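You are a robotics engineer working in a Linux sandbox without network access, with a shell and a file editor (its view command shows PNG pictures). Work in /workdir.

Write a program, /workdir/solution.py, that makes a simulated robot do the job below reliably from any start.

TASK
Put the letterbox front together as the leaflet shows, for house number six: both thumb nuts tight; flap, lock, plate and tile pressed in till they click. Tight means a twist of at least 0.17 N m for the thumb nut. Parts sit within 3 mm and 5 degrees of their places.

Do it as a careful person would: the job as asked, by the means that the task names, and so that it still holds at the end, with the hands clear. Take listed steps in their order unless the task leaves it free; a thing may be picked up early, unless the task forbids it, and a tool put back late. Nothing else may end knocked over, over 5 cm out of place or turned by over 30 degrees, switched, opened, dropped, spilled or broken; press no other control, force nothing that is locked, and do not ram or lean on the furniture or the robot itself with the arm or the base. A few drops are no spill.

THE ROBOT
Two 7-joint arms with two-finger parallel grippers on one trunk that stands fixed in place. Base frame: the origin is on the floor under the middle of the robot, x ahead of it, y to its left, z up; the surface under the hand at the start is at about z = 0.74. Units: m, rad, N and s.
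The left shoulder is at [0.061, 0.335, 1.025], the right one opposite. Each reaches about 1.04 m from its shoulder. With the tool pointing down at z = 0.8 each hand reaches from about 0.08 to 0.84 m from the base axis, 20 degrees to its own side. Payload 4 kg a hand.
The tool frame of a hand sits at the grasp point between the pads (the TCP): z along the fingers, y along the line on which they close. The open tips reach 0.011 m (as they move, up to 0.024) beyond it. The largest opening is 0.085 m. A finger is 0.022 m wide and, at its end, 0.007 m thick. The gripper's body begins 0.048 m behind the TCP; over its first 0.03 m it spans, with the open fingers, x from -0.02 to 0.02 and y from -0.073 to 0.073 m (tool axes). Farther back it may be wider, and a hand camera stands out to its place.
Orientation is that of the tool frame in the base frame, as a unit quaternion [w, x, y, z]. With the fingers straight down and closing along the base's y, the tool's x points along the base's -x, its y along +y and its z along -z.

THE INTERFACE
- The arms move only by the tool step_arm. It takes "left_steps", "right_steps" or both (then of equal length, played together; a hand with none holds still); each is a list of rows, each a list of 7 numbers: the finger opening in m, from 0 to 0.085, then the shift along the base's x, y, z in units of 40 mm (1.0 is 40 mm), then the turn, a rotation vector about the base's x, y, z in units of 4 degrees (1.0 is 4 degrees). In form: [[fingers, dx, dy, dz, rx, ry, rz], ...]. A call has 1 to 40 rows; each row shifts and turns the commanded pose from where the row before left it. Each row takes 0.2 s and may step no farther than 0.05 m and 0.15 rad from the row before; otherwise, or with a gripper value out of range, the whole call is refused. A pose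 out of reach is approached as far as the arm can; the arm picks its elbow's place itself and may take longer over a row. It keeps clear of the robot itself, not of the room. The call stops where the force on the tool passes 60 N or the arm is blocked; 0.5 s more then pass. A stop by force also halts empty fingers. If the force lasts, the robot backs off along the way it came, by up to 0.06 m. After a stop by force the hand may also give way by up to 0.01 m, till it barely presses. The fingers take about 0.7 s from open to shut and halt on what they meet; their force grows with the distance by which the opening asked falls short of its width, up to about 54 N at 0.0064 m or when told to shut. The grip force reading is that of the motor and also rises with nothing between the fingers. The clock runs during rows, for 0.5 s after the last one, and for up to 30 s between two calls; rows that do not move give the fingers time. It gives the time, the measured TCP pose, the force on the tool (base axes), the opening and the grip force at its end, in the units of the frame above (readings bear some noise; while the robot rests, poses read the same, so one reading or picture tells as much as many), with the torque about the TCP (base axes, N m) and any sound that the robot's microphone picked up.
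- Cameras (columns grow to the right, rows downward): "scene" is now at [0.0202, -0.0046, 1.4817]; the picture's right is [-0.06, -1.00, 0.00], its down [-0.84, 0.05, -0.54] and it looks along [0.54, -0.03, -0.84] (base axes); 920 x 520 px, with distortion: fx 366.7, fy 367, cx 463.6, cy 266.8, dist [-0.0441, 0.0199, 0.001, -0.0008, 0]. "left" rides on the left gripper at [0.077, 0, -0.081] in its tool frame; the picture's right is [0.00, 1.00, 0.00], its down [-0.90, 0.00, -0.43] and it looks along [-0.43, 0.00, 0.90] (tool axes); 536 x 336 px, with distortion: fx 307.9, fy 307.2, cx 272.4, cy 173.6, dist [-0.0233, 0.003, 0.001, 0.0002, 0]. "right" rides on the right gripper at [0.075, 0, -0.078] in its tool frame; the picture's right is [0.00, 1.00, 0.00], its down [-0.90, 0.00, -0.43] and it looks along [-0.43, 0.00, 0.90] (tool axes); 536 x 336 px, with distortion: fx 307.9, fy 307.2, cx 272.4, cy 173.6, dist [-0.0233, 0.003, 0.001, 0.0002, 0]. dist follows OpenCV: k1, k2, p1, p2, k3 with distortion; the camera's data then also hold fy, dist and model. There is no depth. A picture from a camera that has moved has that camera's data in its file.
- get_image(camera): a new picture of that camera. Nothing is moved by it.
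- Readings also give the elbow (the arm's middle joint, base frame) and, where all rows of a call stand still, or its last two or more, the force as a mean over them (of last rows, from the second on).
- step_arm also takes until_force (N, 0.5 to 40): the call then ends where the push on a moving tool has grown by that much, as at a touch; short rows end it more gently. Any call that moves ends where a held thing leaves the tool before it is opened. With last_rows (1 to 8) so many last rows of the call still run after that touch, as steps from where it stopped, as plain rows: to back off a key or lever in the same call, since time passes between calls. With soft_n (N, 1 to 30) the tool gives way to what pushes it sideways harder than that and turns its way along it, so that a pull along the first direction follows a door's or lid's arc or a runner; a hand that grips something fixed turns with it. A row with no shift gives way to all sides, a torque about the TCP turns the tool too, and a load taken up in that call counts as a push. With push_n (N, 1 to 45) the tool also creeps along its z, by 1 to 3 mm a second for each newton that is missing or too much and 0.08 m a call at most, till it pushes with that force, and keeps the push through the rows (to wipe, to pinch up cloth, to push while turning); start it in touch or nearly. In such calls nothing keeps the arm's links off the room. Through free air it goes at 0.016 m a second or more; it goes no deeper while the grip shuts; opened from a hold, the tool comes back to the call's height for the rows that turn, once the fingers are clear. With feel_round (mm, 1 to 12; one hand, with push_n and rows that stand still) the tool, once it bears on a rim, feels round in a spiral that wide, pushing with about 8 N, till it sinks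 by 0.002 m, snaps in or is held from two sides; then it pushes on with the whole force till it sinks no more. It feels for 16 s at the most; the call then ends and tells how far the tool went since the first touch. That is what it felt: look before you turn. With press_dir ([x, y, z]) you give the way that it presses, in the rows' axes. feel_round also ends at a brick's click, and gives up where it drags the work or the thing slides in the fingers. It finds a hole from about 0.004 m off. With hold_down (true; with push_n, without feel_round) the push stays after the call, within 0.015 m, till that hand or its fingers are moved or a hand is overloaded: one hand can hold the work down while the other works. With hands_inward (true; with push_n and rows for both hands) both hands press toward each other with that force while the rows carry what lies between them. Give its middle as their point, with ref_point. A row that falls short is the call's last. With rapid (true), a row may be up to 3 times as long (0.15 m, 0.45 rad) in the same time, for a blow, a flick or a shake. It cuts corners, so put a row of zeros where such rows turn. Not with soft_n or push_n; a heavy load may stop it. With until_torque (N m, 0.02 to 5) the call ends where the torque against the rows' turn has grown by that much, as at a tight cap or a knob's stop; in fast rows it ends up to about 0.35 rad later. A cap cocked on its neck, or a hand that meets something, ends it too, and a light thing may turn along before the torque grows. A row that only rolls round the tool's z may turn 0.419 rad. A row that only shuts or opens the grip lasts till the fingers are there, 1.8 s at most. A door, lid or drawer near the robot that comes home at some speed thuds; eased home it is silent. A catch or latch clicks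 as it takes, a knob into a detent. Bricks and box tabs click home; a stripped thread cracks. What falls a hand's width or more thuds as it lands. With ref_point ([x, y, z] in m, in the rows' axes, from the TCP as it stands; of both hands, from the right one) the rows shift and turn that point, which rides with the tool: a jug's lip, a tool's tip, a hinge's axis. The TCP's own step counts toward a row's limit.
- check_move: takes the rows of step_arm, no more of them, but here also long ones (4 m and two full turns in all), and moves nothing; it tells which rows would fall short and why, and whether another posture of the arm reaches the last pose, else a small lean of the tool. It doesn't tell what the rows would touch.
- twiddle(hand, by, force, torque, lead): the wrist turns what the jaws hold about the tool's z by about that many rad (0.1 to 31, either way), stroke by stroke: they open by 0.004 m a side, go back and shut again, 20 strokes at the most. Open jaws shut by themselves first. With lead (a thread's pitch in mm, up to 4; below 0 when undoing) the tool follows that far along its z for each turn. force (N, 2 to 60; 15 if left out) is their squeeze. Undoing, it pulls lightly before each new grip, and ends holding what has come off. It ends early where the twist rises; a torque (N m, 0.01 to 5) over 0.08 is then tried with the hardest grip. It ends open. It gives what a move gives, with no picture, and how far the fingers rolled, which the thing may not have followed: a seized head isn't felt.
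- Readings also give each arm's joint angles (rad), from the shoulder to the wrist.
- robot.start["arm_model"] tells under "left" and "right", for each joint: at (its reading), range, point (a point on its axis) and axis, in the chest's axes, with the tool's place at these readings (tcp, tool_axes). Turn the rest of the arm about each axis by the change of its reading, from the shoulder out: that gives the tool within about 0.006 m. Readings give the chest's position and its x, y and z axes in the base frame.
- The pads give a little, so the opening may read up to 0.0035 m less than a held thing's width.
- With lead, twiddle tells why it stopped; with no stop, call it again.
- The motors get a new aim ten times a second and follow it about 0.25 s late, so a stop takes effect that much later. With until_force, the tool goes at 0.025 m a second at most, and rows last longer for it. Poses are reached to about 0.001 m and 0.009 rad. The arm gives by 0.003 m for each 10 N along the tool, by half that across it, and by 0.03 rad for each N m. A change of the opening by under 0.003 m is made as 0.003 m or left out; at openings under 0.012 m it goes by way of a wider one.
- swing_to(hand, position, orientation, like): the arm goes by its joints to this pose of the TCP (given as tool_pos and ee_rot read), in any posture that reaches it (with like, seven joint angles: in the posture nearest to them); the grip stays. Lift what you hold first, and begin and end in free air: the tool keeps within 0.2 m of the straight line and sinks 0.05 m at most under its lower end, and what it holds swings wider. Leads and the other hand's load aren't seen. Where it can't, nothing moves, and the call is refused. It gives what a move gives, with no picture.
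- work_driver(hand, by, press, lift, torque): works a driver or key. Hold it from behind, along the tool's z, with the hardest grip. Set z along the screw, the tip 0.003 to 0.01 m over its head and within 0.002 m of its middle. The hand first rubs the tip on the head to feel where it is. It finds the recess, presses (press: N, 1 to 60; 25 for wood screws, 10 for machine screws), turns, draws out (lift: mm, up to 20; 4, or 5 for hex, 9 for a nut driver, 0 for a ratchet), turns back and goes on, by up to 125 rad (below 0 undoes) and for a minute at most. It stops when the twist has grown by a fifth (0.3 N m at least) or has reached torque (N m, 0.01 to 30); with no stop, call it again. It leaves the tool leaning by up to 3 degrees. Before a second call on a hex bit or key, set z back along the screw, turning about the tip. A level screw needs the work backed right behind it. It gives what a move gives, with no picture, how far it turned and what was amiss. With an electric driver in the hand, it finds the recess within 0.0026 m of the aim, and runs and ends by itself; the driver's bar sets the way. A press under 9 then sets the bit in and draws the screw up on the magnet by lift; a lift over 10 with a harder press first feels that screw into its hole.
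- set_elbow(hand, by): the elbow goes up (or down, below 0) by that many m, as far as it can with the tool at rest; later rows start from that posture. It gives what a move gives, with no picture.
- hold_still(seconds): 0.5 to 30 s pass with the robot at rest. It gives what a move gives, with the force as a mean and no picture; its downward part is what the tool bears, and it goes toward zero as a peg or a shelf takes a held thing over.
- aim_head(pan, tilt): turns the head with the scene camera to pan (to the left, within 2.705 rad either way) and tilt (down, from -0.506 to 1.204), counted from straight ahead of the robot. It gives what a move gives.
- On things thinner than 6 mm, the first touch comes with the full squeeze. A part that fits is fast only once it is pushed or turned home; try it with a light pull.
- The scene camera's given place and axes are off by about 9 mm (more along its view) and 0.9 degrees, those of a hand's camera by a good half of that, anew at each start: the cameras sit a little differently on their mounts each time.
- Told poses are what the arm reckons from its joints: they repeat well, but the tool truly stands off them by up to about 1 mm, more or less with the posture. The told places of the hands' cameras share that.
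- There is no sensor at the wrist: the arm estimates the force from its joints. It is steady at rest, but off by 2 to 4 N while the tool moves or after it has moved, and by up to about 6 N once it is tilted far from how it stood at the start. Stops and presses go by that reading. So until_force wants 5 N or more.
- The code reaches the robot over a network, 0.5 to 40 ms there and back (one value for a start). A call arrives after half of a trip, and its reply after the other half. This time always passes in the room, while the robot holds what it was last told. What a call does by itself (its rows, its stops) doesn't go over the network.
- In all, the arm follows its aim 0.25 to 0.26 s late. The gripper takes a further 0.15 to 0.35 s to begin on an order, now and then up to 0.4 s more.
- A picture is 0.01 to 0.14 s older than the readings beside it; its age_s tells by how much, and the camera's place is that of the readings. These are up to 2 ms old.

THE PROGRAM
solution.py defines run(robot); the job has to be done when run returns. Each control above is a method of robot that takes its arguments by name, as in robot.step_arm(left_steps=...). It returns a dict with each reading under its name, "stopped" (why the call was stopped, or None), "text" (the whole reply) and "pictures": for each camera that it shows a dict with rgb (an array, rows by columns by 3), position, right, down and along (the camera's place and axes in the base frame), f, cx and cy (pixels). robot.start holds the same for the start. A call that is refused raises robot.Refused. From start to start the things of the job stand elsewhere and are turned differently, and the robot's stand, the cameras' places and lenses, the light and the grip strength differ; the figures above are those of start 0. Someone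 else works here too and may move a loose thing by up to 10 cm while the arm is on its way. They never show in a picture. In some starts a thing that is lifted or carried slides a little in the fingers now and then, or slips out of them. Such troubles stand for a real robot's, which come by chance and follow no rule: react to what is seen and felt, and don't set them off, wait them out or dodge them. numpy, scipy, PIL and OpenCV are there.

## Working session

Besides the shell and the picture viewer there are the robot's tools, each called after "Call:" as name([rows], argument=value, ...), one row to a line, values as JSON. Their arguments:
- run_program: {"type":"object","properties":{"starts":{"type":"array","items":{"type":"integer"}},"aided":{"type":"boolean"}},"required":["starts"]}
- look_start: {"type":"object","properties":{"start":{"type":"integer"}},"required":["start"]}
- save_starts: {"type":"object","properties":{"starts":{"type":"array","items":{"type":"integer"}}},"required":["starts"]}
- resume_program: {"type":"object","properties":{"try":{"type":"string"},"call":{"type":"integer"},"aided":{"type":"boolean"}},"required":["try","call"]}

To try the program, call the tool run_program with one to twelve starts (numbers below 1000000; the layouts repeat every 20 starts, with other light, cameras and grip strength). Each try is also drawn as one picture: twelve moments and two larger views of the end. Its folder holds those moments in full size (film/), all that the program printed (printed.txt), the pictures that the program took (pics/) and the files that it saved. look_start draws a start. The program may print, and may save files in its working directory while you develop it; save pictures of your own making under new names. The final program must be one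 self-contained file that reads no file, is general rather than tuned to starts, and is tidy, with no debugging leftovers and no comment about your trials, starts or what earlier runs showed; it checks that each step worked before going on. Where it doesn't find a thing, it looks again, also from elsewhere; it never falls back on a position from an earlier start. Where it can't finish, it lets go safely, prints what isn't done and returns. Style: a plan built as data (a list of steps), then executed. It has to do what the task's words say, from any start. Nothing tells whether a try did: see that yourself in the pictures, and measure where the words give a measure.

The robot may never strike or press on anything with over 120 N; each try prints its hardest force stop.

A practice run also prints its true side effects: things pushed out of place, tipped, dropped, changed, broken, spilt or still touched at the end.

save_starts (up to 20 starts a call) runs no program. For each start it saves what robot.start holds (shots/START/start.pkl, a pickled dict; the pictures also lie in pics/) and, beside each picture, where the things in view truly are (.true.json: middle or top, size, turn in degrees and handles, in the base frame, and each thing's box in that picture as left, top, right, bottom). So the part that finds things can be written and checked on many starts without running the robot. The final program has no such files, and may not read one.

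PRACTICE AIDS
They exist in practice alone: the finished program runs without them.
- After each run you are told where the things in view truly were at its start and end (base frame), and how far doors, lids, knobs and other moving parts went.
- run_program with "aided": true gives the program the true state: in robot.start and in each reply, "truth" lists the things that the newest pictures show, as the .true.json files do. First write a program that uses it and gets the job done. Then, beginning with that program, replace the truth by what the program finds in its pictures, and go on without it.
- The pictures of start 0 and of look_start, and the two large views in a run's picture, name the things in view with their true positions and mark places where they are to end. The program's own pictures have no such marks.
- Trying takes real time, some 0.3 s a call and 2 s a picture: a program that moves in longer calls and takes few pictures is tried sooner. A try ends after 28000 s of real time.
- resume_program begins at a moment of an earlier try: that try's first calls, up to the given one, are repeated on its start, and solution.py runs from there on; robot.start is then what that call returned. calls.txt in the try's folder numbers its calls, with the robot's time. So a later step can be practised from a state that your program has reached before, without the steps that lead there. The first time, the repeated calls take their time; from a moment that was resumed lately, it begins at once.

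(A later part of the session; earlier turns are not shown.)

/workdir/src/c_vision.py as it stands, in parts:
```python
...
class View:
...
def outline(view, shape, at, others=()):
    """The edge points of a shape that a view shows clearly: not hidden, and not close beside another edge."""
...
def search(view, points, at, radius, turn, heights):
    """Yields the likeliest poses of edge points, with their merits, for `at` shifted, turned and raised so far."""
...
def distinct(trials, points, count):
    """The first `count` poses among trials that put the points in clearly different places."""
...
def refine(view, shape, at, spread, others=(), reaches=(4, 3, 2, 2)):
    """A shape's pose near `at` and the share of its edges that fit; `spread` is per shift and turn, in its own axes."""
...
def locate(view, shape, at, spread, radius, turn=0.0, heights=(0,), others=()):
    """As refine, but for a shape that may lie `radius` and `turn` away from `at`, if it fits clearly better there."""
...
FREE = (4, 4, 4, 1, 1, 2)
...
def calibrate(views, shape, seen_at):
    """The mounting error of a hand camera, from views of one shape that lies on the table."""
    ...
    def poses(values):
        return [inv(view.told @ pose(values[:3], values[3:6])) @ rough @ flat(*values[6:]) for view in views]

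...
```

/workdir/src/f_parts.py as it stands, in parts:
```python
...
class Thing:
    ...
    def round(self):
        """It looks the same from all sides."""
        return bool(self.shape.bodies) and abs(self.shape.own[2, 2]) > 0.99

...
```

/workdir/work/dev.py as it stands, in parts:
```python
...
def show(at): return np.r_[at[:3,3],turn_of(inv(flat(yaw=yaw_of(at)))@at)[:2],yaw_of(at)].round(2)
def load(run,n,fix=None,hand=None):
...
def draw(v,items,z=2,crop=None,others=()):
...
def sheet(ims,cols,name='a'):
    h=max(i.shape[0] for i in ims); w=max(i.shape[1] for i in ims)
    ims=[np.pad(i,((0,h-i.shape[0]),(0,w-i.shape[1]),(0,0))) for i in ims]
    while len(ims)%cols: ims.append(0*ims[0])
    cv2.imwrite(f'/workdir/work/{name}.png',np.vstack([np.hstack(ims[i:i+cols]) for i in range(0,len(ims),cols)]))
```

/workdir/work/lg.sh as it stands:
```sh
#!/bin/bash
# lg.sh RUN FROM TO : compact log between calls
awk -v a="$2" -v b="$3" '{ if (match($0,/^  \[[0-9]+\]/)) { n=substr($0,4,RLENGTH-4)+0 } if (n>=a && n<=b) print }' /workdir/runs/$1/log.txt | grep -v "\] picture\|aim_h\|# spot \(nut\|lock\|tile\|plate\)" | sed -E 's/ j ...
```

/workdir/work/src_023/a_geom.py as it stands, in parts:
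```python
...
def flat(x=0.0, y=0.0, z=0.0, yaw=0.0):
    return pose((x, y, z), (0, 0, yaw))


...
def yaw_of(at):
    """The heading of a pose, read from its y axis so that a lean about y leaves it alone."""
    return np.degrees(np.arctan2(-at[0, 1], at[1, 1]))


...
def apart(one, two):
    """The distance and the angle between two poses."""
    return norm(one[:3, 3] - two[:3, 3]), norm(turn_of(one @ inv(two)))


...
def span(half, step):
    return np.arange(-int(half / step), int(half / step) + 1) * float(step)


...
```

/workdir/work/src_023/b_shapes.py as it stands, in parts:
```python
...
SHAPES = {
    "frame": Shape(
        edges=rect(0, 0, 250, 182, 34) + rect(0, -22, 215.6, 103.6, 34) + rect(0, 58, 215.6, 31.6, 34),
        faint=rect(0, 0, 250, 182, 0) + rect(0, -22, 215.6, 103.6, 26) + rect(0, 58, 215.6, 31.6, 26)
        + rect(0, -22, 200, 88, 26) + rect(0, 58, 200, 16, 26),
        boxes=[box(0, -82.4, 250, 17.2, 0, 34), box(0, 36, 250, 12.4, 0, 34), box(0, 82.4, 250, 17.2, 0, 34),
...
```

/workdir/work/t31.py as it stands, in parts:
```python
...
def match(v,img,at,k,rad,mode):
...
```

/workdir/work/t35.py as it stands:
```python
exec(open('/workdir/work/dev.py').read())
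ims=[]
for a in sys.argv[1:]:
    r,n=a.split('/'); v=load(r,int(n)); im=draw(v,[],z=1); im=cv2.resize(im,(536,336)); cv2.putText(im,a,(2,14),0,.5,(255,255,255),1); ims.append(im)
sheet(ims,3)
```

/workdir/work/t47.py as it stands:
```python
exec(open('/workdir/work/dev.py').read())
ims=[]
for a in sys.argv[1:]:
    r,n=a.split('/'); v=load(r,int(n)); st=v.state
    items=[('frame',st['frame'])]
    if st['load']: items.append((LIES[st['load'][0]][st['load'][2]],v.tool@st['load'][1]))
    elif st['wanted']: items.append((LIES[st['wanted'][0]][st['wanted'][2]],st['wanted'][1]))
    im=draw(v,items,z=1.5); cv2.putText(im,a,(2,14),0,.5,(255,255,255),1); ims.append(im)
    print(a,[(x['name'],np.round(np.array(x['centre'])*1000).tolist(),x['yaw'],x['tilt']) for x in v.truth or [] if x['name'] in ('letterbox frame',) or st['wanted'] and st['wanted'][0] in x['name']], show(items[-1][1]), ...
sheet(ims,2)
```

View /workdir/work/a.png

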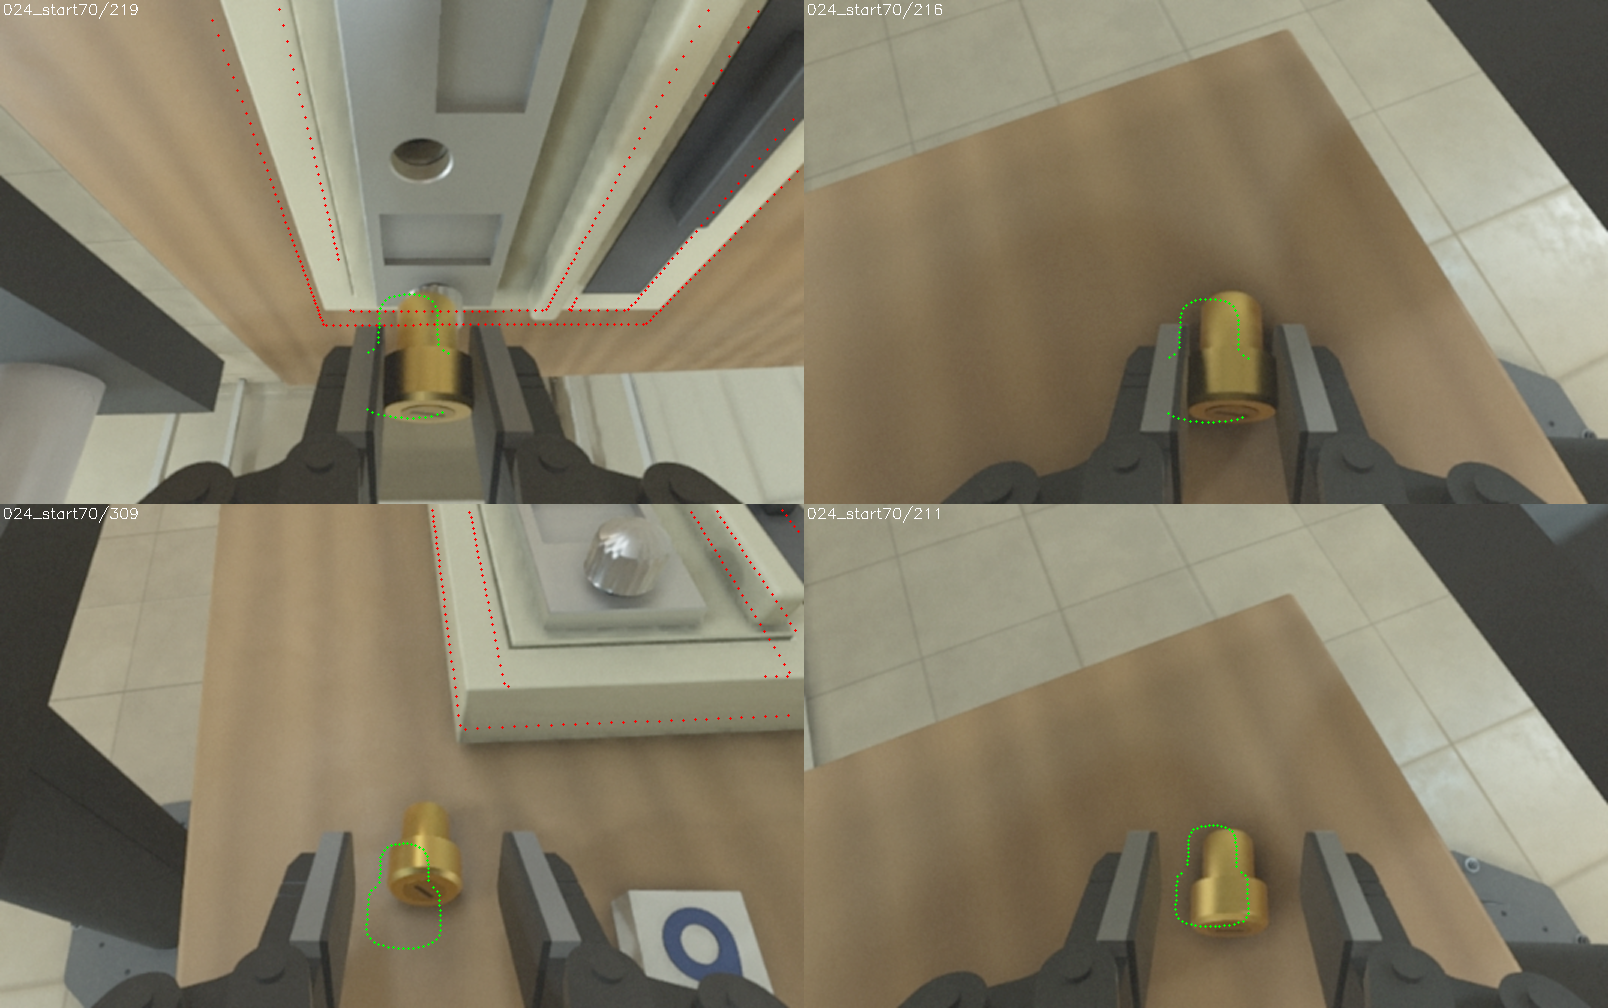

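```bash
cd /workdir; bash work/lg.sh 024_start70 0 34 190 | head -60; grep -h "^# fix" runs/02[034]_*/log.txt | cut -c1-120
```

```text
[1] 1.0 l  [454.5 67.5 1099.6 0.0 0.0 -0.0] F [0.2, 0.1, 0.1] w 85.3 
[2] 1.9 r  [435.5 -326.2 1100.5 0.0 -0.1 -0.0] F [-0.6, -0.2, 1.2] w 85.3 
[3] 12.6 swing l  [300.3 479.6 1080.3 0.1 -0.2 -89.8] F [-1.1, 0.7, -0.3] w 85.3 
[4] 23.2 swing r  [299.9 -479.8 1079.7 0.1 0.2 90.3] F [-0.3, -1.7, 2.9] w 85.3 
# STEP flap
# spot frame [490.0 -30.0 740.0 0.0 0.0 -95.0] 0.98
[7] 32.6 r  [503.9 -50.9 940.8 -0.1 -0.2 125.0] F [-0.6, -1.0, 0.7] w 85.3 
# calib [482.6 -37.0 749.2 -0.2 0.2 -94.0] 1.00
[9] 37.4 r  [496.9 -57.4 844.5 -0.1 -0.2 125.5] F [-0.8, -2.0, 2.5] w 85.3 
# calib [483.1 -37.5 749.2 -0.2 0.2 -94.0] 1.00
[11] 44.0 r  [469.9 -16.5 844.3 0.4 0.2 -54.7] F [-0.2, -1.1, 0.8] w 85.3 
# calib [485.2 -43.1 748.6 0.9 -0.2 -94.0] 0.92
[13] 47.3 r  [470.3 -22.3 940.6 -0.1 0.1 -54.8] F [-1.2, -1.5, -0.3] w 85.3 
# calib [485.6 -43.9 749.2 0.3 -0.3 -94.0] 0.84
# fix [1.0 -5.0 6.8] [0.4 -0.1 -0.1] [484.0 -40.3 740.0 0.0 0.0 -94.0] 0.37
[15] 55.0 r  [300.2 -481.2 1080.7 -0.3 -0.2 90.5] F [0.0, 0.1, 2.1] w 85.3 
[16] 57.8 swing r  [299.9 -480.3 1079.8 0.1 0.1 90.1] F [-0.1, -0.7, 1.3] w 85.3 
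[17] 62.6 l  [499.9 -22.6 938.9 -0.0 0.5 -131.5] F [0.5, 1.5, -0.6] w 85.3 
# calib [482.1 -28.2 737.7 0.1 0.2 -93.7] 0.99
[19] 67.6 l  [498.3 -8.9 845.0 -0.1 -0.2 -131.5] F [0.0, 1.6, -1.1] w 85.3 
# calib [482.1 -28.3 738.1 0.2 0.1 -93.7] 0.98
[21] 74.2 l  [466.4 -48.3 845.8 -0.2 0.1 48.2] F [0.5, 1.4, -0.3] w 85.3 
# calib [488.6 -33.9 737.3 0.2 0.1 -93.7] 0.98
[23] 77.7 l  [471.8 -52.6 939.5 0.2 -0.2 48.2] F [-1.0, 1.4, -1.5] w 85.3 
# calib [488.1 -34.0 737.5 -0.1 -0.1 -93.7] 1.00
# fix [3.9 0.7 -2.1] [-0.1 0.1 -0.1] [485.1 -31.1 740.0 0.0 0.0 -93.6] 0.33
# chose left 1.54 [(-79, 605, 70)]
[26] 80.5 l  [466.1 -60.3 929.8 0.0 0.3 56.8] F [1.1, 0.7, -0.1] w 85.3 
# frame [485.2 -31.4 739.9 -0.0 0.0 -93.6] 1.00
# spot hatch [598.0 255.0 740.0 0.0 0.0 110.0] 0.93 False
# spot panel [445.0 279.0 740.0 0.0 0.0 90.0] 0.96 False
# spot flap [325.0 -42.0 740.0 0.0 0.0 85.0] 1.00 False
# chose left 1.41 [(-37, 516, 55)]
[29] 94.0 l  [317.0 -78.6 889.7 0.1 -0.1 85.1] F [1.0, 1.3, -1.4] w 85.3 
# sight flap [324.1 -45.2 740.1 -0.0 -0.0 86.1] 0.78 24
# direct 6.89 False 0
# chose left 6.89 [(-39, 470, 39), (-39, 466, 35), (-56, 622, 64), (-56, 614, 59)]
[32] 97.5 l  [323.9 -44.6 800.1 0.1 0.1 86.0] F [0.0, 0.4, 1.1] w 26.3 
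# sight flap [324.1 -45.6 740.3 -0.0 -0.0 85.9] 0.91 8
[34] 98.6 l  [324.4 -46.1 794.5 0.2 -0.3 85.9] F [0.0, 0.2, 0.0] w 26.3 
# fix [-2.1 1.4 -0.7] [-0.2 -0.0 0.0] [476.7 67.3 740.0 0.0 0.0 -90.0] 0.27
# fix [-0.4 -4.3 -1.3] [0.3 0.0 0.0] [475.7 67.3 740.0 0.0 0.0 -90.1] 0.26
# fix [-2.4 -5.3 1.6] [-0.0 -0.1 0.1] [407.0 86.2 740.0 0.0 0.0 91.3] 0.27
# fix [-2.2 4.0 -11.2] [-0.3 0.1 0.1] [406.7 85.1 740.0 0.0 0.0 91.7] 0.36
# fix [-3.8 1.3 -9.4] [-0.2 0.4 0.4] [484.4 -31.5 740.0 0.0 0.0 -94.2] 0.47
# fix [-0.9 -0.0 -0.7] [0.1 0.2 0.1] [485.2 -32.1 740.0 0.0 0.0 -94.3] 0.62
# fix [-0.7 0.6 1.0] [-0.4 -0.0 0.0] [532.8 43.2 740.0 0.0 0.0 -173.4] 0.35
# fix [4.7 0.3 -10.3] [-0.0 0.4 0.0] [534.3 43.2 740.0 0.0 0.0 -173.8] 0.25
# fix [2.8 -0.5 -3.9] [-0.3 0.2 0.0] [448.6 41.7 740.0 0.0 0.0 -91.6] 0.35
# fix [-0.9 -0.6 -2.6] [0.3 0.5 0.3] [448.6 41.3 740.0 0.0 0.0 -91.6] 0.41
# fix [-2.1 1.7 -1.5] [0.0 -0.1 -0.0] [518.0 -41.1 740.0 0.0 0.0 -87.8] 0.33
# fix [0.3 -2.3 7.2] [0.6 0.0 0.0] [517.8 -40.9 740.0 0.0 0.0 -87.5] 0.41
# fix [-2.8 0.5 -14.8] [0.1 -0.2 0.1] [381.9 26.8 740.0 0.0 0.0 -91.8] 0.31
# fix [0.1 3.6 -11.1] [-0.2 -0.4 -0.2] [382.4 26.1 740.0 0.0 0.0 -91.8] 0.29
# fix [0.7 -1.5 7.0] [0.0 0.1 -0.0] [541.4 8.1 740.0 0.0 0.0 -177.0] 0.22
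# fix [1.5 -1.7 -9.0] [0.1 -0.3 -0.2] [542.2 8.1 740.0 0.0 0.0 -177.1] 0.29
# fix [-3.4 -3.2 9.1] [0.1 0.0 0.2] [395.9 -34.5 740.0 0.0 0.0 70.8] 0.26
# fix [4.3 0.6 -11.3] [0.0 0.1 -0.1] [396.0 -34.7 740.0 0.0 0.0 70.9] 0.29
# fix [1.1 -3.1 -4.9] [-0.1 0.2 0.0] [394.2 130.9 740.0 0.0 0.0 -87.3] 0.28
# fix [1.4 -5.6 10.0] [-0.0 0.5 0.2] [395.1 130.5 740.0 0.0 0.0 -87.0] 0.49
# fix [-3.8 1.3 -9.4] [-0.2 0.5 0.4] [484.4 -31.6 740.0 0.0 0.0 -94.2] 0.43
# fix [-0.8 -0.0 -0.8] [0.0 0.2 0.1] [485.3 -32.2 740.0 0.0 0.0 -94.3] 0.55
# fix [2.1 -2.4 -0.6] [-0.2 -0.5 -0.3] [417.8 100.0 740.0 0.0 0.0 -0.9] 0.36
# fix [-2.2 1.5 -5.9] [-0.1 0.2 0.2] [417.5 102.5 740.0 0.0 0.0 -0.3] 0.24
# fix [-0.8 0.6 0.9] [-0.3 0.0 0.0] [532.7 43.2 740.0 0.0 0.0 -173.4] 0.27
# fix [4.9 0.3 -10.3] [-0.0 0.4 -0.0] [534.2 43.4 740.0 0.0 0.0 -173.8] 0.24
# fix [2.8 -0.5 -3.9] [-0.2 0.2 0.0] [448.7 41.7 740.0 0.0 0.0 -91.6] 0.36
# fix [-0.9 -0.6 -2.5] [0.3 0.5 0.3] [448.7 41.3 740.0 0.0 0.0 -91.6] 0.42
# fix [-2.2 1.5 -1.5] [0.0 -0.1 0.0] [518.0 -41.1 740.0 0.0 0.0 -87.8] 0.35
# fix [0.3 -2.3 7.2] [0.6 0.0 0.0] [517.9 -41.0 740.0 0.0 0.0 -87.4] 0.47
# fix [-3.1 0.3 -14.9] [0.1 -0.2 0.1] [382.0 26.9 740.0 0.0 0.0 -91.7] 0.29
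# fix [0.0 3.6 -11.2] [-0.1 -0.4 -0.2] [382.4 26.2 740.0 0.0 0.0 -91.8] 0.24
# fix [0.6 -1.7 7.1] [-0.0 0.0 -0.0] [541.5 8.1 740.0 0.0 0.0 -177.0] 0.33
# fix [1.5 -1.7 -9.0] [0.1 -0.3 -0.2] [542.2 8.2 740.0 0.0 0.0 -177.2] 0.21
# fix [-3.5 -3.1 9.0] [0.1 0.1 0.2] [395.9 -34.5 740.0 0.0 0.0 70.8] 0.22
# fix [4.2 0.7 -11.2] [0.1 0.1 -0.1] [396.1 -34.8 740.0 0.0 0.0 70.9] 0.26
# fix [0.9 -0.8 -0.0] [-0.1 -0.2 -0.1] [534.3 -20.2 740.0 0.0 0.0 -93.0] 0.36
# fix [3.9 2.7 -13.0] [-0.1 -0.0 -0.2] [533.6 -20.8 740.0 0.0 0.0 -93.4] 0.28
# fix [-1.4 -5.8 -1.8] [-0.1 0.1 0.1] [495.2 -36.2 740.0 0.0 0.0 69.6] 0.26
# fix [-0.6 -0.6 -4.7] [0.1 -0.1 -0.0] [496.4 -34.9 740.0 0.0 0.0 69.9] 0.42
# fix [-2.3 -3.7 -5.7] [0.1 -0.4 -0.1] [441.4 -25.0 740.0 0.0 0.0 -90.8] 0.54
# fix [-0.5 1.1 -5.3] [-0.1 -0.1 -0.0] [441.6 -25.1 740.0 0.0 0.0 -90.8] 0.43
# fix [6.0 -0.1 -2.9] [-0.1 0.4 0.0] [539.4 29.8 740.0 0.0 0.0 179.5] 0.37
# fix [0.5 -2.1 1.4] [0.4 0.2 0.1] [539.8 29.3 740.0 0.0 0.0 -179.9] 0.24
# fix [-4.5 -5.5 -4.4] [0.3 -0.2 0.1] [476.6 67.3 740.0 0.0 0.0 -90.1] 0.50
# fix [0.0 2.6 -0.4] [-0.5 0.1 0.0] [477.0 66.5 740.0 0.0 0.0 -90.0] 0.35
# fix [-2.1 1.3 -0.4] [0.3 0.1 0.1] [441.3 85.6 740.0 0.0 0.0 -88.8] 0.21
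# fix [-2.2 0.5 1.1] [-0.5 -0.0 0.1] [441.3 85.5 740.0 0.0 0.0 -88.7] 0.28
# fix [0.4 -4.1 12.7] [0.3 0.4 0.1] [407.8 -46.1 740.0 0.0 0.0 -91.4] 0.44
# fix [0.9 4.5 -3.3] [0.3 -0.1 -0.1] [407.5 -46.3 740.0 0.0 0.0 -90.9] 0.28
# fix [3.3 -1.8 3.0] [-0.1 0.2 0.0] [491.9 -52.0 740.0 0.0 0.0 -179.0] 0.35
# fix [1.3 -0.4 1.7] [-0.1 0.1 0.0] [493.9 -53.3 740.0 0.0 0.0 -179.4] 0.39
# fix [-2.8 0.1 7.5] [0.5 0.1 0.1] [407.3 86.0 740.0 0.0 0.0 91.3] 0.31
# fix [-1.4 -3.5 2.0] [0.4 0.1 0.1] [407.0 86.3 740.0 0.0 0.0 91.2] 0.34
# fix [1.0 -5.0 6.8] [0.4 -0.1 -0.1] [484.0 -40.3 740.0 0.0 0.0 -94.0] 0.37
# fix [3.9 0.7 -2.1] [-0.1 0.1 -0.1] [485.1 -31.1 740.0 0.0 0.0 -93.6] 0.33
```

```bash
cd /workdir; python3 work/t47.py 024_start70/8 024_start70/10 024_start70/12 024_start70/14
```

```text
024_start70/8 [('letterbox frame', [485.0, -31.0, 757.0], -94.0, 0)] [490. -30. 740.   0.   0. -95.] [490. -30. 740.   0.   0. -95.]
024_start70/10 [('letterbox frame', [485.0, -31.0, 757.0], -94.0, 0)] [490. -30. 740.   0.   0. -95.] [490. -30. 740.   0.   0. -95.]
024_start70/12 [('letterbox frame', [485.0, -31.0, 757.0], -94.0, 0)] [490. -30. 740.   0.   0. -95.] [490. -30. 740.   0.   0. -95.]
024_start70/14 [('letterbox frame', [485.0, -31.0, 757.0], -94.0, 0)] [490. -30. 740.   0.   0. -95.] [490. -30. 740.   0.   0. -95.]
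```

```bash
cd /workdir; cat > work/t48.py <<'E'
exec(open('/workdir/work/dev.py').read())
ims=[]
at=flat(490,-30,740,-95); first=True
for n,radius in ((8,45),(10,10),(12,40),(14,10)):
    v=load('024_start70',n); S=SHAPES['frame']
    st=flat(*at[:3,3],yaw_of(at))
    pts=outline(v,S,st)
    trials=[st]+distinct(search(v,pts,st,radius,6 if first else 3,span(20 if first else 4,4)),pts[:,:3],4)
    for t in trials:
        a,s=refine(v,S,t,FREE); print(n,show(t),show(a),round(s,2),refine(v,S,a,FREE)[1])
    at,_=locate(v,S,st,FREE,radius,6 if first else 3,span(20 if first else 4,4)); at,s=refine(v,S,at,FREE); first=False
    ims.append(draw(v,[('frame',at)],z=1.5))
sheet(ims,2)
E
python3 work/t48.py
```

```text
8 [490. -30. 740.   0.   0. -95.] [489.33 -30.67 739.08   0.53   1.39 -94.63] 0.36 0.4144385026737968
8 [481.4  -36.45 748.     0.     0.   -93.25] [482.61 -37.01 749.17  -0.21   0.21 -93.98] 1.0 0.9973045822102425
8 [483.55 -36.45 752.     0.     0.   -93.25] [482.62 -37.02 749.18  -0.2    0.21 -93.98] 0.99 0.9973045822102425
8 [481.4  -36.45 748.     0.     0.   -95.  ] [482.61 -37.01 749.16  -0.21   0.21 -93.99] 0.99 0.9973045822102425
8 [483.55 -40.75 752.     0.     0.   -93.25] [482.61 -37.02 749.18  -0.2    0.22 -93.99] 0.99 0.9973045822102425
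10 [482.6  -37.02 749.16   0.     0.   -93.99] [483.16 -37.5  749.2   -0.15   0.18 -93.96] 1.0 0.9901477832512315
10 [482.6  -37.02 749.16   0.     0.   -93.99] [483.16 -37.5  749.2   -0.15   0.18 -93.96] 1.0 0.9901477832512315
10 [484.07 -32.63 749.16   0.     0.   -93.99] [483.47 -33.17 749.25  -0.12   0.14 -93.95] 0.83 0.8272251308900523
10 [484.07 -28.24 749.16   0.     0.   -93.99] [483.7  -30.   749.28  -0.11   0.16 -93.94] 0.83 0.8135593220338984
10 [482.6  -38.48 745.16   0.     0.   -93.99] [483.15 -37.51 749.17  -0.16   0.16 -93.96] 0.96 0.9901477832512315
12 [483.16 -37.5  749.2    0.     0.   -93.96] [485.53 -38.55 748.59   0.86  -0.21 -94.01] 0.81 0.8009478672985783
12 [486.09 -25.79 749.2    0.     0.   -93.96] [486.4  -26.01 748.55   0.81  -0.22 -94.03] 0.92 0.9074074074074074
12 [484.62 -43.36 749.2    0.     0.   -93.96] [485.21 -43.15 748.59   0.86  -0.21 -94.02] 0.94 0.9230769230769231
12 [486.09 -30.18 749.2    0.     0.   -93.96] [486.2  -28.86 748.54   0.82  -0.19 -94.03] 0.86 0.8558139534883721
12 [484.62 -36.04 749.2    0.     0.   -93.96] [485.76 -35.33 748.57   0.87  -0.21 -94.01] 0.83 0.8056872037914692
14 [485.22 -43.15 748.58   0.     0.   -94.03] [485.54 -43.86 749.22   0.28  -0.33 -93.98] 0.84 0.8422330097087378
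14 [485.22 -43.15 748.58   0.     0.   -94.03] [485.54 -43.86 749.22   0.28  -0.33 -93.98] 0.84 0.8422330097087378
14 [485.22 -47.34 748.58   0.     0.   -94.03] [485.58 -46.25 748.57   0.76  -0.23 -93.98] 0.77 0.8406862745098039
14 [485.22 -51.54 748.58   0.     0.   -94.03] [485.02 -52.68 748.97   0.49  -0.28 -93.98] 0.75 0.7336561743341404
14 [485.22 -43.15 752.58   0.     0.   -94.03] [485.53 -43.86 749.22   0.28  -0.32 -93.98] 0.84 0.8446601941747572
```

View /workdir/work/a.png

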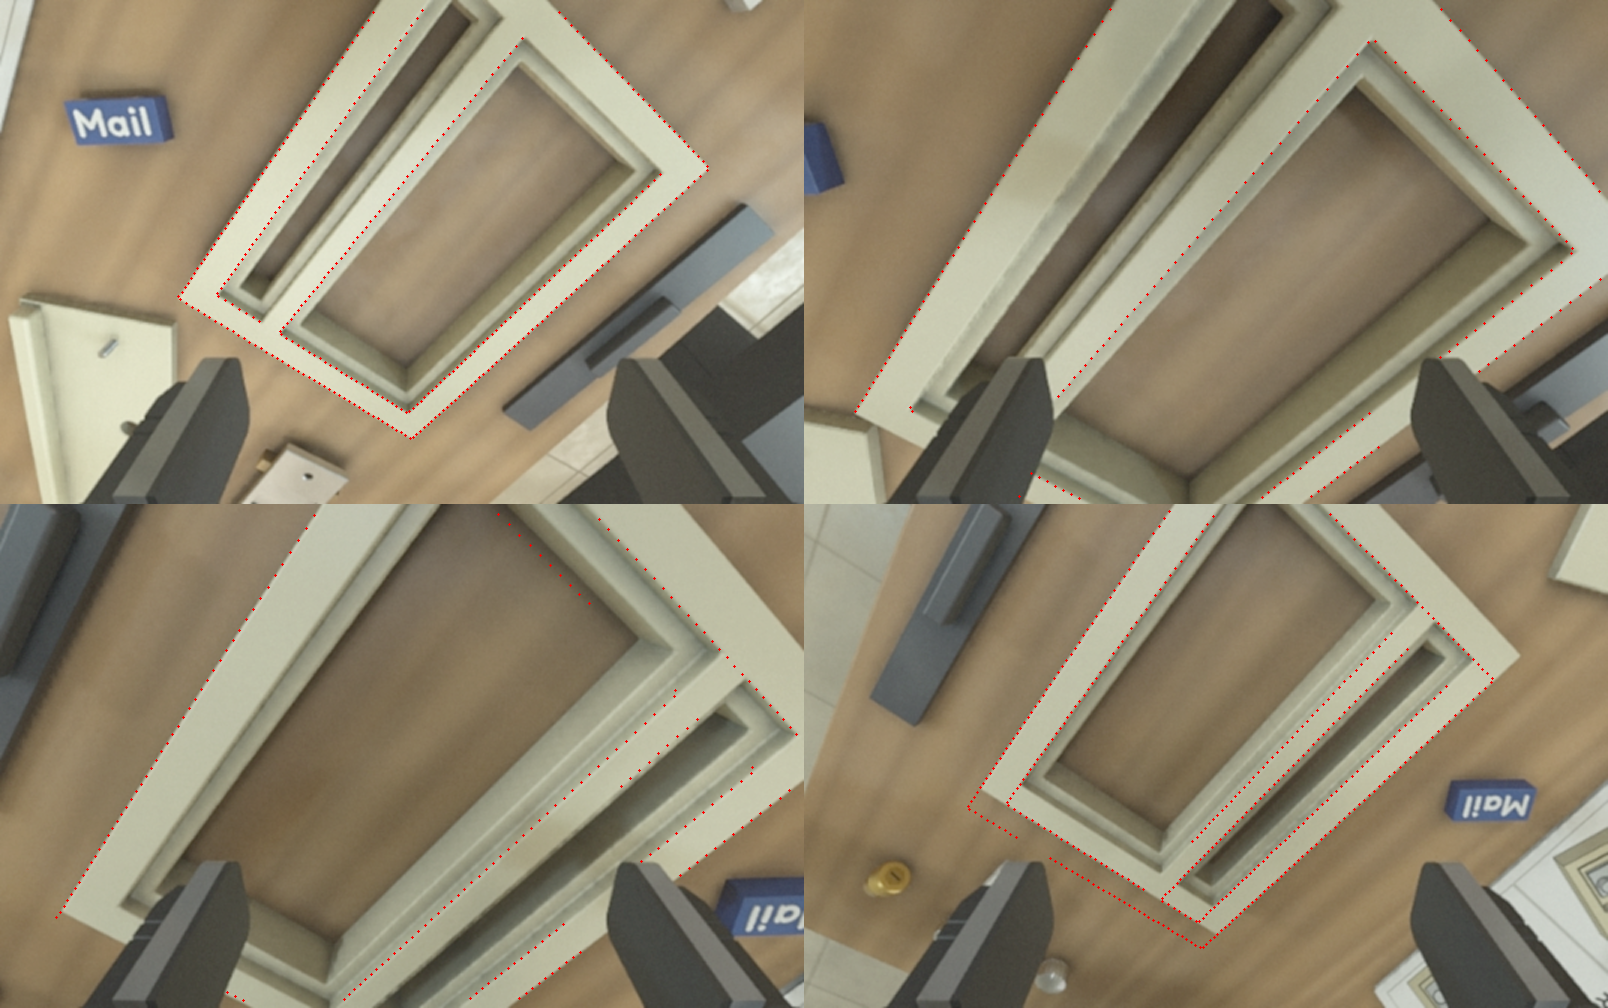

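```bash
cd /workdir; cat > work/t49.py <<'E'
exec(open('/workdir/work/dev.py').read())
import re
S=SHAPES['frame']
def trials_of(v,at,radius,turn,hs):
    st=flat(*at[:3,3],yaw_of(at)); pts=outline(v,S,st)
    tr=[st]+distinct(search(v,pts,st,radius,turn,hs),pts[:,:3],4)
    res=[refine(v,S,t,FREE) for t in tr]
    res=sorted([(a,s-0.07*apart(a,st)[0]/radius) for a,s in res],key=lambda r:-r[1])
    second=max([s for a,s in res if apart(a,res[0][0])[0]>3],default=0)
    return refine(v,S,res[0][0],FREE)[0],res[0][1],second
for d in sorted(glob.glob('/workdir/runs/02[0234]_*')):
    L=open(d+'/log.txt').read().split('\n'); ns=[]
    for i,l in enumerate(L):
        if l.startswith('# calib'): ns.append(int(re.match(r'\s*\[(\d+)\]',L[i-1]).group(1)))
    if len(ns)!=8: print(d,'n',len(ns)); continue
    r=os.path.basename(d)
    for h in (0,4):
        vs=[load(r,ns[h+k],fix=np.eye(4)) for k in (0,1,3,2)]
        at=vs[0].state['frame']; out=[]; poses=[]
        for k,(v,radius) in enumerate(zip(vs,(45,10,40,10))):
            at,s,s2=trials_of(v,at,radius,3 if k else 6,span(4 if k else 20,4)); out.append(f'{s:.2f}/{s2:.2f}'); poses.append(at)
        fix,at,err=calibrate(vs,S,poses)
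        t=[x for x in vs[0].truth if x['name']=='letterbox frame'][0]
        print(r,h,*out,'err %.2f'%err,(at[:2,3]-np.array(t['centre'][:2])*1000).round(1),flush=True)
E
timeout 560 python3 work/t49.py | cut -c1-120
```

```text
020_start44 0 0.98/0.59 0.98/0.71 0.99/0.85 0.99/0.75 err 0.27 [-0.3  0.3]
020_start44 4 0.98/0.76 0.97/0.77 0.98/0.35 0.98/0.79 err 0.26 [-1.3  0.3]
020_start49 0 0.96/0.62 0.97/0.67 0.98/0.55 0.99/0.80 err 0.27 [-0.   0.2]
020_start49 4 0.96/0.45 0.92/0.69 0.99/0.76 0.97/0.68 err 0.36 [-0.3 -0.9]
020_start50 0 0.96/0.42 0.97/0.67 0.99/0.00 0.91/0.71 err 0.47 [-0.6 -0.5]
020_start50 4 1.00/0.42 0.99/0.76 0.98/0.73 0.85/0.66 err 0.62 [ 0.2 -1.1]
020_start52 0 0.99/0.61 0.99/0.74 0.99/0.84 0.99/0.80 err 0.35 [-1.2  0.2]
020_start52 4 0.98/0.54 0.98/0.70 0.97/0.79 0.98/0.71 err 0.25 [0.3 0.2]
020_start53 0 0.98/0.55 0.97/0.70 0.99/0.80 0.95/0.73 err 0.35 [-1.4 -0.3]
020_start53 4 0.99/0.00 0.99/0.69 0.99/0.86 0.98/0.69 err 0.42 [-1.4 -0.7]
020_start54 0 0.98/0.31 1.00/0.71 0.99/0.74 1.00/0.80 err 0.33 [ 1.  -0.1]
020_start54 4 0.99/0.78 0.97/0.74 0.99/0.82 0.93/0.77 err 0.41 [0.8 0.1]
020_start55 0 0.97/0.81 0.98/0.00 0.97/0.54 0.98/0.70 err 0.31 [-0.1 -0.2]
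020_start55 4 0.98/0.32 0.97/0.70 0.99/0.00 0.98/0.67 err 0.28 [ 0.5 -0.9]
020_start56 0 0.96/0.62 0.99/0.72 0.99/0.84 1.00/0.75 err 0.22 [-0.6  1.1]
020_start56 4 0.99/0.00 0.99/0.70 0.98/0.79 0.99/0.71 err 0.29 [0.2 1.1]
020_start57 0 0.96/0.71 0.90/0.69 0.99/0.84 0.95/0.75 err 0.25 [-0.1  0.5]
020_start57 4 0.97/0.65 0.98/0.78 0.96/0.44 0.94/0.77 err 0.29 [0.  0.3]
020_start59 0 0.97/0.23 0.98/0.72 0.98/0.80 0.99/0.71 err 0.28 [-0.8 -0.1]
020_start59 4 0.98/0.42 0.99/0.82 0.99/0.77 0.96/0.79 err 0.48 [ 0.  -0.5]
022_start40 0 0.98/0.27 0.98/0.76 0.98/0.77 0.98/0.77 err 0.25 [ 0.4 -0.4]
022_start40 4 0.96/0.82 0.91/0.72 0.94/0.47 0.95/0.75 err 0.35 [-0.7  0.1]
022_start41 0 0.96/0.31 0.98/0.69 0.99/0.81 0.99/0.79 err 0.36 [-0.3  0.1]
022_start41 4 0.98/0.79 0.98/0.80 0.98/0.81 0.99/0.79 err 0.31 [-0.2 -0.2]
022_start42 0 0.97/0.33 0.98/0.00 0.98/0.40 0.97/0.70 err 0.20 [0.7 0.3]
022_start42 4 0.99/0.49 0.98/0.75 0.99/0.33 0.94/0.76 err 0.53 [0.5 1.4]
/workdir/runs/022_start43 n 11
022_start44 0 0.98/0.57 0.99/0.71 0.99/0.85 0.98/0.77 err 0.33 [-0.3  0.2]
022_start44 4 0.99/0.77 0.97/0.78 0.98/0.63 0.99/0.81 err 0.32 [-1.3  0.3]
022_start45 0 0.98/0.69 0.98/0.70 0.99/0.80 0.99/0.67 err 0.25 [-0.3  0.6]
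022_start45 4 0.98/0.58 0.97/0.78 0.97/0.80 0.97/0.80 err 0.46 [0.5 0.3]
022_start46 0 0.98/0.77 0.99/0.85 0.99/0.76 0.99/0.80 err 0.22 [ 0.2 -0.1]
022_start46 4 0.98/0.69 0.90/0.71 0.97/0.62 0.93/0.77 err 0.37 [-0.6  0.5]
022_start47 0 0.96/0.27 0.95/0.72 0.96/0.59 0.93/0.76 err 0.40 [-0.  -0.2]
022_start47 4 0.99/0.82 0.97/0.00 0.97/0.86 0.98/0.74 err 0.26 [-0.3  0.2]
022_start48 0 0.96/0.84 0.96/0.69 0.99/0.83 1.00/0.69 err 0.27 [ 0.4 -0.4]
022_start48 4 0.99/0.00 0.99/0.73 0.98/0.82 0.95/0.65 err 0.27 [-0.2 -0.5]
022_start49 0 0.96/0.59 0.96/0.00 0.98/0.55 0.99/0.81 err 0.33 [-0.1  0.2]
022_start49 4 0.96/0.42 0.90/0.66 0.99/0.00 0.94/0.73 err 0.41 [-0.2 -0.9]
023_start50 0 0.96/0.37 0.97/0.67 0.99/0.00 0.98/0.71 err 0.43 [-0.6 -0.6]
023_start50 4 0.98/0.55 0.99/0.75 1.00/0.75 0.83/0.64 err 0.55 [ 0.3 -1.2]
023_start51 0 0.98/0.77 0.95/0.78 0.99/0.79 0.99/0.77 err 0.36 [ 0.8 -2. ]
023_start51 4 0.99/0.00 1.00/0.78 0.99/0.82 0.99/0.75 err 0.24 [0.5 0.5]
023_start52 0 0.99/0.81 1.00/0.73 0.99/0.85 0.99/0.79 err 0.27 [-1.3  0.2]
023_start52 4 0.98/0.54 0.98/0.69 0.97/0.80 0.98/0.69 err 0.24 [0.2 0.3]
023_start53 0 0.98/0.56 0.96/0.69 0.99/0.81 0.96/0.74 err 0.36 [-1.3 -0.3]
023_start53 4 0.98/0.00 0.99/0.69 0.99/0.86 0.99/0.76 err 0.42 [-1.3 -0.7]
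023_start54 0 0.98/0.29 1.00/0.71 0.99/0.74 1.00/0.80 err 0.35 [ 1.  -0.1]
023_start54 4 0.98/0.78 0.97/0.69 0.99/0.83 0.96/0.76 err 0.48 [0.9 0. ]
023_start55 0 0.97/0.81 0.97/0.72 0.97/0.53 0.98/0.70 err 0.29 [-0. -0.]
023_start55 4 0.98/0.37 0.97/0.70 0.99/0.00 0.99/0.75 err 0.24 [ 0.4 -0.8]
023_start56 0 0.96/0.61 1.00/0.72 0.99/0.84 0.99/0.75 err 0.33 [-0.5  1.1]
023_start56 4 0.99/0.00 0.99/0.70 0.98/0.79 0.99/0.00 err 0.21 [0.2 1.2]
023_start57 0 0.97/0.69 0.91/0.73 0.98/0.83 0.97/0.77 err 0.22 [-0.1  0.5]
023_start57 4 0.97/0.65 0.97/0.81 0.94/0.41 0.94/0.75 err 0.26 [0.1 0.2]
024_start60 0 0.97/0.61 1.00/0.75 1.00/0.00 0.97/0.79 err 0.35 [ 0.3 -0.2]
024_start60 4 0.97/0.46 0.96/0.67 0.97/0.46 0.98/0.73 err 0.28 [-0.3 -0.8]
024_start61 0 0.98/0.82 0.94/0.69 0.98/0.78 0.97/0.66 err 0.25 [-0.8 -0.2]
024_start61 4 0.99/0.00 0.99/0.83 0.99/0.82 0.86/0.73 err 0.42 [0.4 1.2]
024_start62 0 0.98/0.58 0.97/0.70 0.97/0.59 0.94/0.79 err 0.54 [0.4 1. ]
024_start62 4 0.99/0.79 0.91/0.67 0.99/0.82 0.98/0.72 err 0.44 [0.6 0.9]
024_start63 0 0.96/0.30 0.95/0.74 0.97/0.84 0.97/0.76 err 0.36 [-0.6  0.8]
024_start63 4 0.99/0.58 0.99/0.76 0.99/0.82 0.99/0.80 err 0.24 [-0.2  0.3]
024_start64 0 0.99/0.42 0.95/0.69 0.96/0.54 0.94/0.74 err 0.50 [-0.4  0.3]
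024_start64 4 0.99/0.80 0.97/0.71 0.99/0.75 0.93/0.70 err 0.34 [ 0.  -0.6]
024_start65 0 0.98/0.46 0.98/0.75 0.99/0.84 0.99/0.73 err 0.21 [0.3 0.6]
024_start65 4 0.99/0.00 0.99/0.75 0.99/0.76 0.99/0.78 err 0.29 [0.3 0.5]
024_start67 0 0.96/0.35 0.99/0.81 0.99/0.80 0.94/0.76 err 0.44 [-0.3 -0.1]
024_start67 4 0.99/0.00 0.92/0.00 0.99/0.84 0.98/0.76 err 0.28 [-0.5 -0.3]
024_start68 0 0.95/0.70 0.98/0.77 0.99/0.85 0.98/0.76 err 0.35 [-1.1 -0. ]
024_start68 4 1.00/0.51 0.99/0.71 0.99/0.80 0.99/0.72 err 0.39 [ 0.9 -1.3]
024_start69 0 0.92/0.64 0.96/0.72 0.99/0.82 0.99/0.77 err 0.31 [ 0.3 -0. ]
024_start69 4 0.99/0.51 1.00/0.81 0.99/0.78 0.96/0.79 err 0.33 [-0.   0.3]
024_start70 0 0.98/0.36 0.99/0.80 0.98/0.83 0.92/0.81 err 0.37 [-0.4 -0.8]
024_start70 4 0.97/0.80 0.98/0.66 0.99/0.78 0.98/0.71 err 0.34 [ 0.1 -0.1]
```

```bash
cd /workdir; bash work/lg.sh 024_start68 104 142 260 | head -70; python3 work/t47.py 024_start68/122 024_start68/127 024_start68/132 024_start68/135
```

```text
# held panel [-0.0 0.0 -0.0 0.0 0.1 0.0] 0.72
# base [496.0 -49.9 740.0 -0.0 0.0 179.2] 0.99
[105] 216.5 l  [495.8 -16.2 813.3 -0.5 -0.3 -0.2] F [0.4, 0.3, -2.4] w 56.0 
# held panel [-0.0 0.0 0.0 -0.0 0.1 0.0] 0.71
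[107] 217.5 l  [495.1 -15.3 811.7 0.1 -0.3 -0.2] F [1.0, -0.4, -1.2] w 56.0 
[108] 218.4 l  [495.3 -15.4 810.6 0.1 -0.3 -0.2] F [0.6, -0.2, -0.7] w 56.0 
[109] 220.3 l UF [495.9 -15.7 796.4 -0.1 0.0 -0.0] F [-0.1, 1.5, 0.5] w 56.0 ["stopped in row 7 (left hand): touch
# landed 9.01 [-0.5 0.3 9.0 0.0 -0.1 0.1]
# base [496.0 -49.7 740.2 -0.0 -0.0 179.2] 1.00
[111] 221.4 l  [496.1 -15.8 796.6 -0.1 0.0 -0.0] F [0.3, 1.2, 2.2] w 64.4 
[112] 222.7 l  [495.7 -15.8 841.5 -0.1 0.0 -0.0] F [0.8, -0.5, 0.1] w 64.4 
# chose left 2.05 [(36, 623, 72)]
[114] 229.4 l  [530.0 -15.1 924.4 0.2 -0.1 179.5] F [0.9, -0.4, 0.9] w 85.2 
# base [495.9 -49.5 740.1 -0.0 -0.0 179.1] 0.99
# confirm panel [-0.2 0.5 -0.1 -0.0 -0.0 -0.1] 0.84 1.33 0.40 0.96
# STEP left nut
[116] 234.7 l  [300.3 479.3 1080.4 -0.2 0.0 -89.7] F [1.8, -0.9, -0.4] w 85.2 
[117] 236.3 swing l  [300.4 480.0 1080.4 -0.1 0.1 -89.8] F [1.2, -2.2, -0.2] w 85.2 
# chose right 1.46 [(-10, 291, 33)]
[121] 241.5 r  [307.3 -289.8 865.8 0.0 -0.1 179.9] F [1.1, -0.4, 0.1] w 85.2 
# sight nut [261.0 -293.3 740.0 -0.0 0.0 -0.0] 0.90 24
# direct 6.54 False 0
[123] 246.0 r  [300.0 -480.1 1079.3 -0.1 -0.1 90.0] F [0.0, -0.5, 0.5] w 85.2 
[124] 246.9 swing r  [299.6 -480.1 1080.4 -0.2 0.0 90.0] F [0.3, -0.7, -0.2] w 85.2 
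# chose left 6.54 [(-48, 664, 67), (-48, 661, 64), (-57, 645, 69), (-57, 636, 64)]
[126] 255.0 l  [259.4 -291.8 793.6 0.2 -0.1 59.6] F [2.3, 0.6, 1.5] w 38.8 
# sight nut [263.2 -294.9 740.0 0.0 0.0 -0.0] 0.96 8
[128] 256.0 l  [263.3 -294.8 787.6 0.0 0.3 60.1] F [0.1, -0.3, 0.0] w 38.8 
[129] 258.3 l UF [263.9 -294.9 766.0 -0.2 -0.4 60.3] F [1.3, 0.2, 1.7] w 38.8 
[130] 259.2 l  [262.9 -295.1 766.4 0.2 -0.1 59.8] F [0.7, -0.5, -0.4] w 38.8 
[131] 260.5 l  [262.9 -295.2 766.4 0.2 -0.1 59.8] F [0.8, -0.7, -0.4] w 24.8 
# gripped nut [263.5 -294.9 740.0 0.0 -0.0 -0.3] 0.65 offset [0.6 1.0 -0.3 -0.2 -0.2 -0.0]
[133] 261.6 l  [263.1 -295.0 796.0 0.3 -0.0 59.8] F [0.6, 1.2, -1.4] w 24.8 
[134] 267.4 l  [580.8 -17.4 851.9 0.1 0.1 89.6] F [-0.4, -1.4, 0.6] w 24.8 
# base [496.1 -49.3 740.0 -0.0 0.0 179.2] 0.99
[136] 269.7 l  [581.5 -16.2 827.7 0.1 0.1 89.6] F [1.5, -0.2, 0.1] w 24.8 
# base [496.0 -49.6 740.0 0.0 -0.0 179.2] 1.00
[138] 270.7 l  [581.7 -16.8 825.2 0.1 -0.4 89.6] F [0.8, 1.0, 0.5] w 24.8 
[139] 271.6 l  [581.8 -16.8 825.5 0.1 -0.4 89.6] F [0.9, 1.0, 0.5] w 24.8 
[140] 272.5 l  [582.0 -16.9 824.3 0.6 0.1 89.6] F [2.2, -0.4, -0.2] w 24.8 
[141] 274.1 l UF [582.4 -17.2 816.5 0.6 0.1 89.6] F [1.9, -0.6, 1.9] w 24.8 ["stopped in row 6 (left hand): touch
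# landed 7.11 [-0.6 0.5 7.1 0.0 0.4 -150.0]
# base [495.9 -49.4 740.0 -0.0 0.0 179.2] 1.00
024_start68/122 [('letterbox frame', [495.0, -49.0, 757.0], 179.0, 0), ('thumb nut', [471.0, -338.0, 750.0], 4.0, 0), ('thumb nut', [262.0, -293.0, 750.0], -89.0, 0)] [ 272.01 -290.47  740.      0.      0.     -0.  ] [495.95 -49.55 740.     0.     0.   179.12]
024_start68/127 [('letterbox frame', [495.0, -49.0, 757.0], 179.0, 0), ('thumb nut', [471.0, -338.0, 750.0], 4.0, 0), ('thumb nut', [262.0, -293.0, 750.0], -89.0, 0)] [ 261.02 -293.34  740.     -0.      0.     -0.  ] [495.95 -49.55 740.     0.     0.   179.12]
024_start68/132 [('letterbox frame', [495.0, -49.0, 757.0], 179.0, 0), ('thumb nut', [471.0, -338.0, 750.0], 4.0, 0), ('thumb nut', [263.0, -294.0, 750.0], -88.0, 1)] [ 263.2  -294.87  740.      0.      0.      0.  ] [495.95 -49.55 740.     0.     0.   179.12]
024_start68/135 [('letterbox frame', [495.0, -49.0, 757.0], 179.0, 0), ('thumb nut', [471.0, -338.0, 750.0], 4.0, 0), ('thumb nut', [580.0, -16.0, 836.0], -58.0, 0)] [581.27 -16.93 825.52  -0.23  -0.01  29.55] [495.95 -49.55 740.     0.     0.   179.12]
```

```bash
cd /workdir; grep -A8 "^  \[143\]" runs/024_start68/log.txt | cut -c1-420; python3 - <<'E'
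exec(open('/workdir/work/dev.py').read())
for n in (142,150,155):
    v=load('024_start68',n); print(n,[(x['name'][:9],np.round(np.array(x['centre'])*1000).tolist(),x['yaw'],x['tilt']) for x in v.truth])
E
python3 work/t35.py 024_start68/142 024_start68/150 024_start68/155; ls runs/024_start68/film; sed -n 140,150p runs/024_start68/calls.txt | cut -c1-300
```

```text
  [143] 336.3 twidd l {'by': 20.0, 'force': 20, 'torque': 0.28, 'lead': 1.0} [582.0 -16.6 813.2 0.8 0.1 -40.4] F [0.7, -0.1, 0.6] w 37.6 j [0.3 1.1 -0.8 1.1 0.7 1.2 2.9] ['fingers rolled: 14.835', 'strokes: 6']
# twiddled ['fingers rolled: 14.835'] 30.20
  [144] 396.5 twidd l {'by': 20.0, 'force': 20, 'torque': 0.28, 'lead': 1.0} [582.5 -16.7 810.3 0.3 -0.4 -40.1] F [0.8, -0.2, 0.4] w 37.6 j [0.3 1.1 -0.7 1.1 0.7 1.2 2.9] ['fingers rolled: 12.566', 'strokes: 5']
# twiddled ['fingers rolled: 12.566'] 27.30
  [145] 460.8 twidd l {'by': 20.0, 'force': 20, 'torque': 0.28, 'lead': 1.0} [577.7 -9.2 816.7 0.5 -0.1 109.7] F [0.9, -0.1, 0.4] w 37.6 j [0.5 1.0 -0.2 1.1 0.2 1.1 0.5] ['heard: thud, thud, thud, thud', 'fingers rolled: 9.652', 'strokes: 6', 'stopped: the twist at the wrist rose to the torque asked for']
# twiddled ['fingers rolled: 9.652', 'stopped: the twist at the wrist rose to the torque asked for'] 33.70
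  [146] 461.5 step_ l  [577.7 -9.2 816.7 0.5 -0.1 109.7] F [0.9, 0.0, 0.4] w 37.6 j [0.5 1.0 -0.2 1.1 0.2 1.1 0.5] 
  [147] 462.8 step_ l  [577.1 -9.1 861.2 0.4 0.2 109.8] F [1.0, 0.1, 1.0] w 37.6 j [0.5 0.9 -0.2 1.1 0.2 1.2 0.6] 
# chose left 1.73 [(-54, 672, 77)]
142 [('letterbox', [495.0, -49.0, 757.0], 179.0, 0), ('letterbox', [496.0, -27.0, 779.0], 179.0, 0), ('face pane', [497.0, -15.0, 780.0], 179.0, 0), ('slot flap', [494.0, -107.0, 777.0], -1.0, 0), ('thumb nut', [471.0, -338.0, 750.0], 4.0, 0), ('thumb nut', [582.0, -16.0, 800.0], -58.0, 0), ('lock barr', [552.0, -245.0, 751.0], -159.0, 77), ('mail plat', [494.0, -228.0, 747.0], 88.0, 0), ('number ti', [372.0, -251.0, 747.0], -64.0, 0), ('letterbox', [778.0, -20.0, 873.0], -82.0, 0), ('panel res', [341.0, 166.0, 746.0], -67.0, 0), ('boxwood s', [551.0, 400.0, 815.0], -90.0, 1), ('boxwood s', [471.0, 400.0, 815.0], -90.0, 1)]
150 [('letterbox', [573.0, -107.0, 757.0], -121.0, 0), ('letterbox', [544.0, -90.0, 783.0], -120.0, 5), ('face pane', [534.0, -84.0, 785.0], -120.0, 5), ('slot flap', [623.0, -137.0, 777.0], 59.0, 0), ('thumb nut', [471.0, -338.0, 750.0], 4.0, 0), ('thumb nut', [577.0, -10.0, 800.0], -21.0, 5), ('lock barr', [525.0, -1013.0, 11.0], 164.0, 77), ('mail plat', [911.0, -1166.0, 7.0], -128.0, 0), ('number ti', [372.0, -251.0, 747.0], -64.0, 0), ('letterbox', [825.0, -2.0, 873.0], -82.0, 0), ('panel res', [341.0, 166.0, 746.0], -67.0, 0)]
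155 [('letterbox', [573.0, -107.0, 757.0], -121.0, 0), ('letterbox', [544.0, -90.0, 783.0], -120.0, 5), ('face pane', [534.0, -84.0, 785.0], -120.0, 5), ('slot flap', [623.0, -137.0, 777.0], 59.0, 0), ('thumb nut', [471.0, -338.0, 750.0], 4.0, 0), ('thumb nut', [577.0, -10.0, 800.0], -21.0, 5), ('lock barr', [525.0, -1013.0, 11.0], 164.0, 77), ('mail plat', [911.0, -1166.0, 7.0], -128.0, 0), ('number ti', [372.0, -251.0, 747.0], -64.0, 0), ('boxwood s', [471.0, 480.0, 815.0], -90.0, 1), ('boxwood s', [471.0, 400.0, 815.0], -90.0, 1), ('pot lid', [345.0, 440.0, 762.0], -90.0, 0), ('brass pot', [345.0, 590.0, 771.0], -90.0, 0), ('boxwood s', [551.0, 480.0, 815.0], -90.0, 1), ('boxwood s', [551.0, 400.0, 815.0], -90.0, 1), ('round pla', [505.0, 590.0, 789.0], -90.0, 0)]
00_0s.png
01_96s.png
02_165s.png
03_461s.png
04_818s.png
05_1025s.png
06_1354s.png
07_1602s.png
08_1980s.png
09_2395s.png
10_2520s.png
11_2720s.png
140 272.5 s step_arm
141 274.1 s step_arm
142 274.1 s get_image
143 336.3 s twiddle
144 396.5 s twiddle
145 460.8 s twiddle
146 461.5 s step_arm
147 462.8 s step_arm
148 462.9 s check_move
149 465.9 s step_arm
150 465.9 s get_image
```

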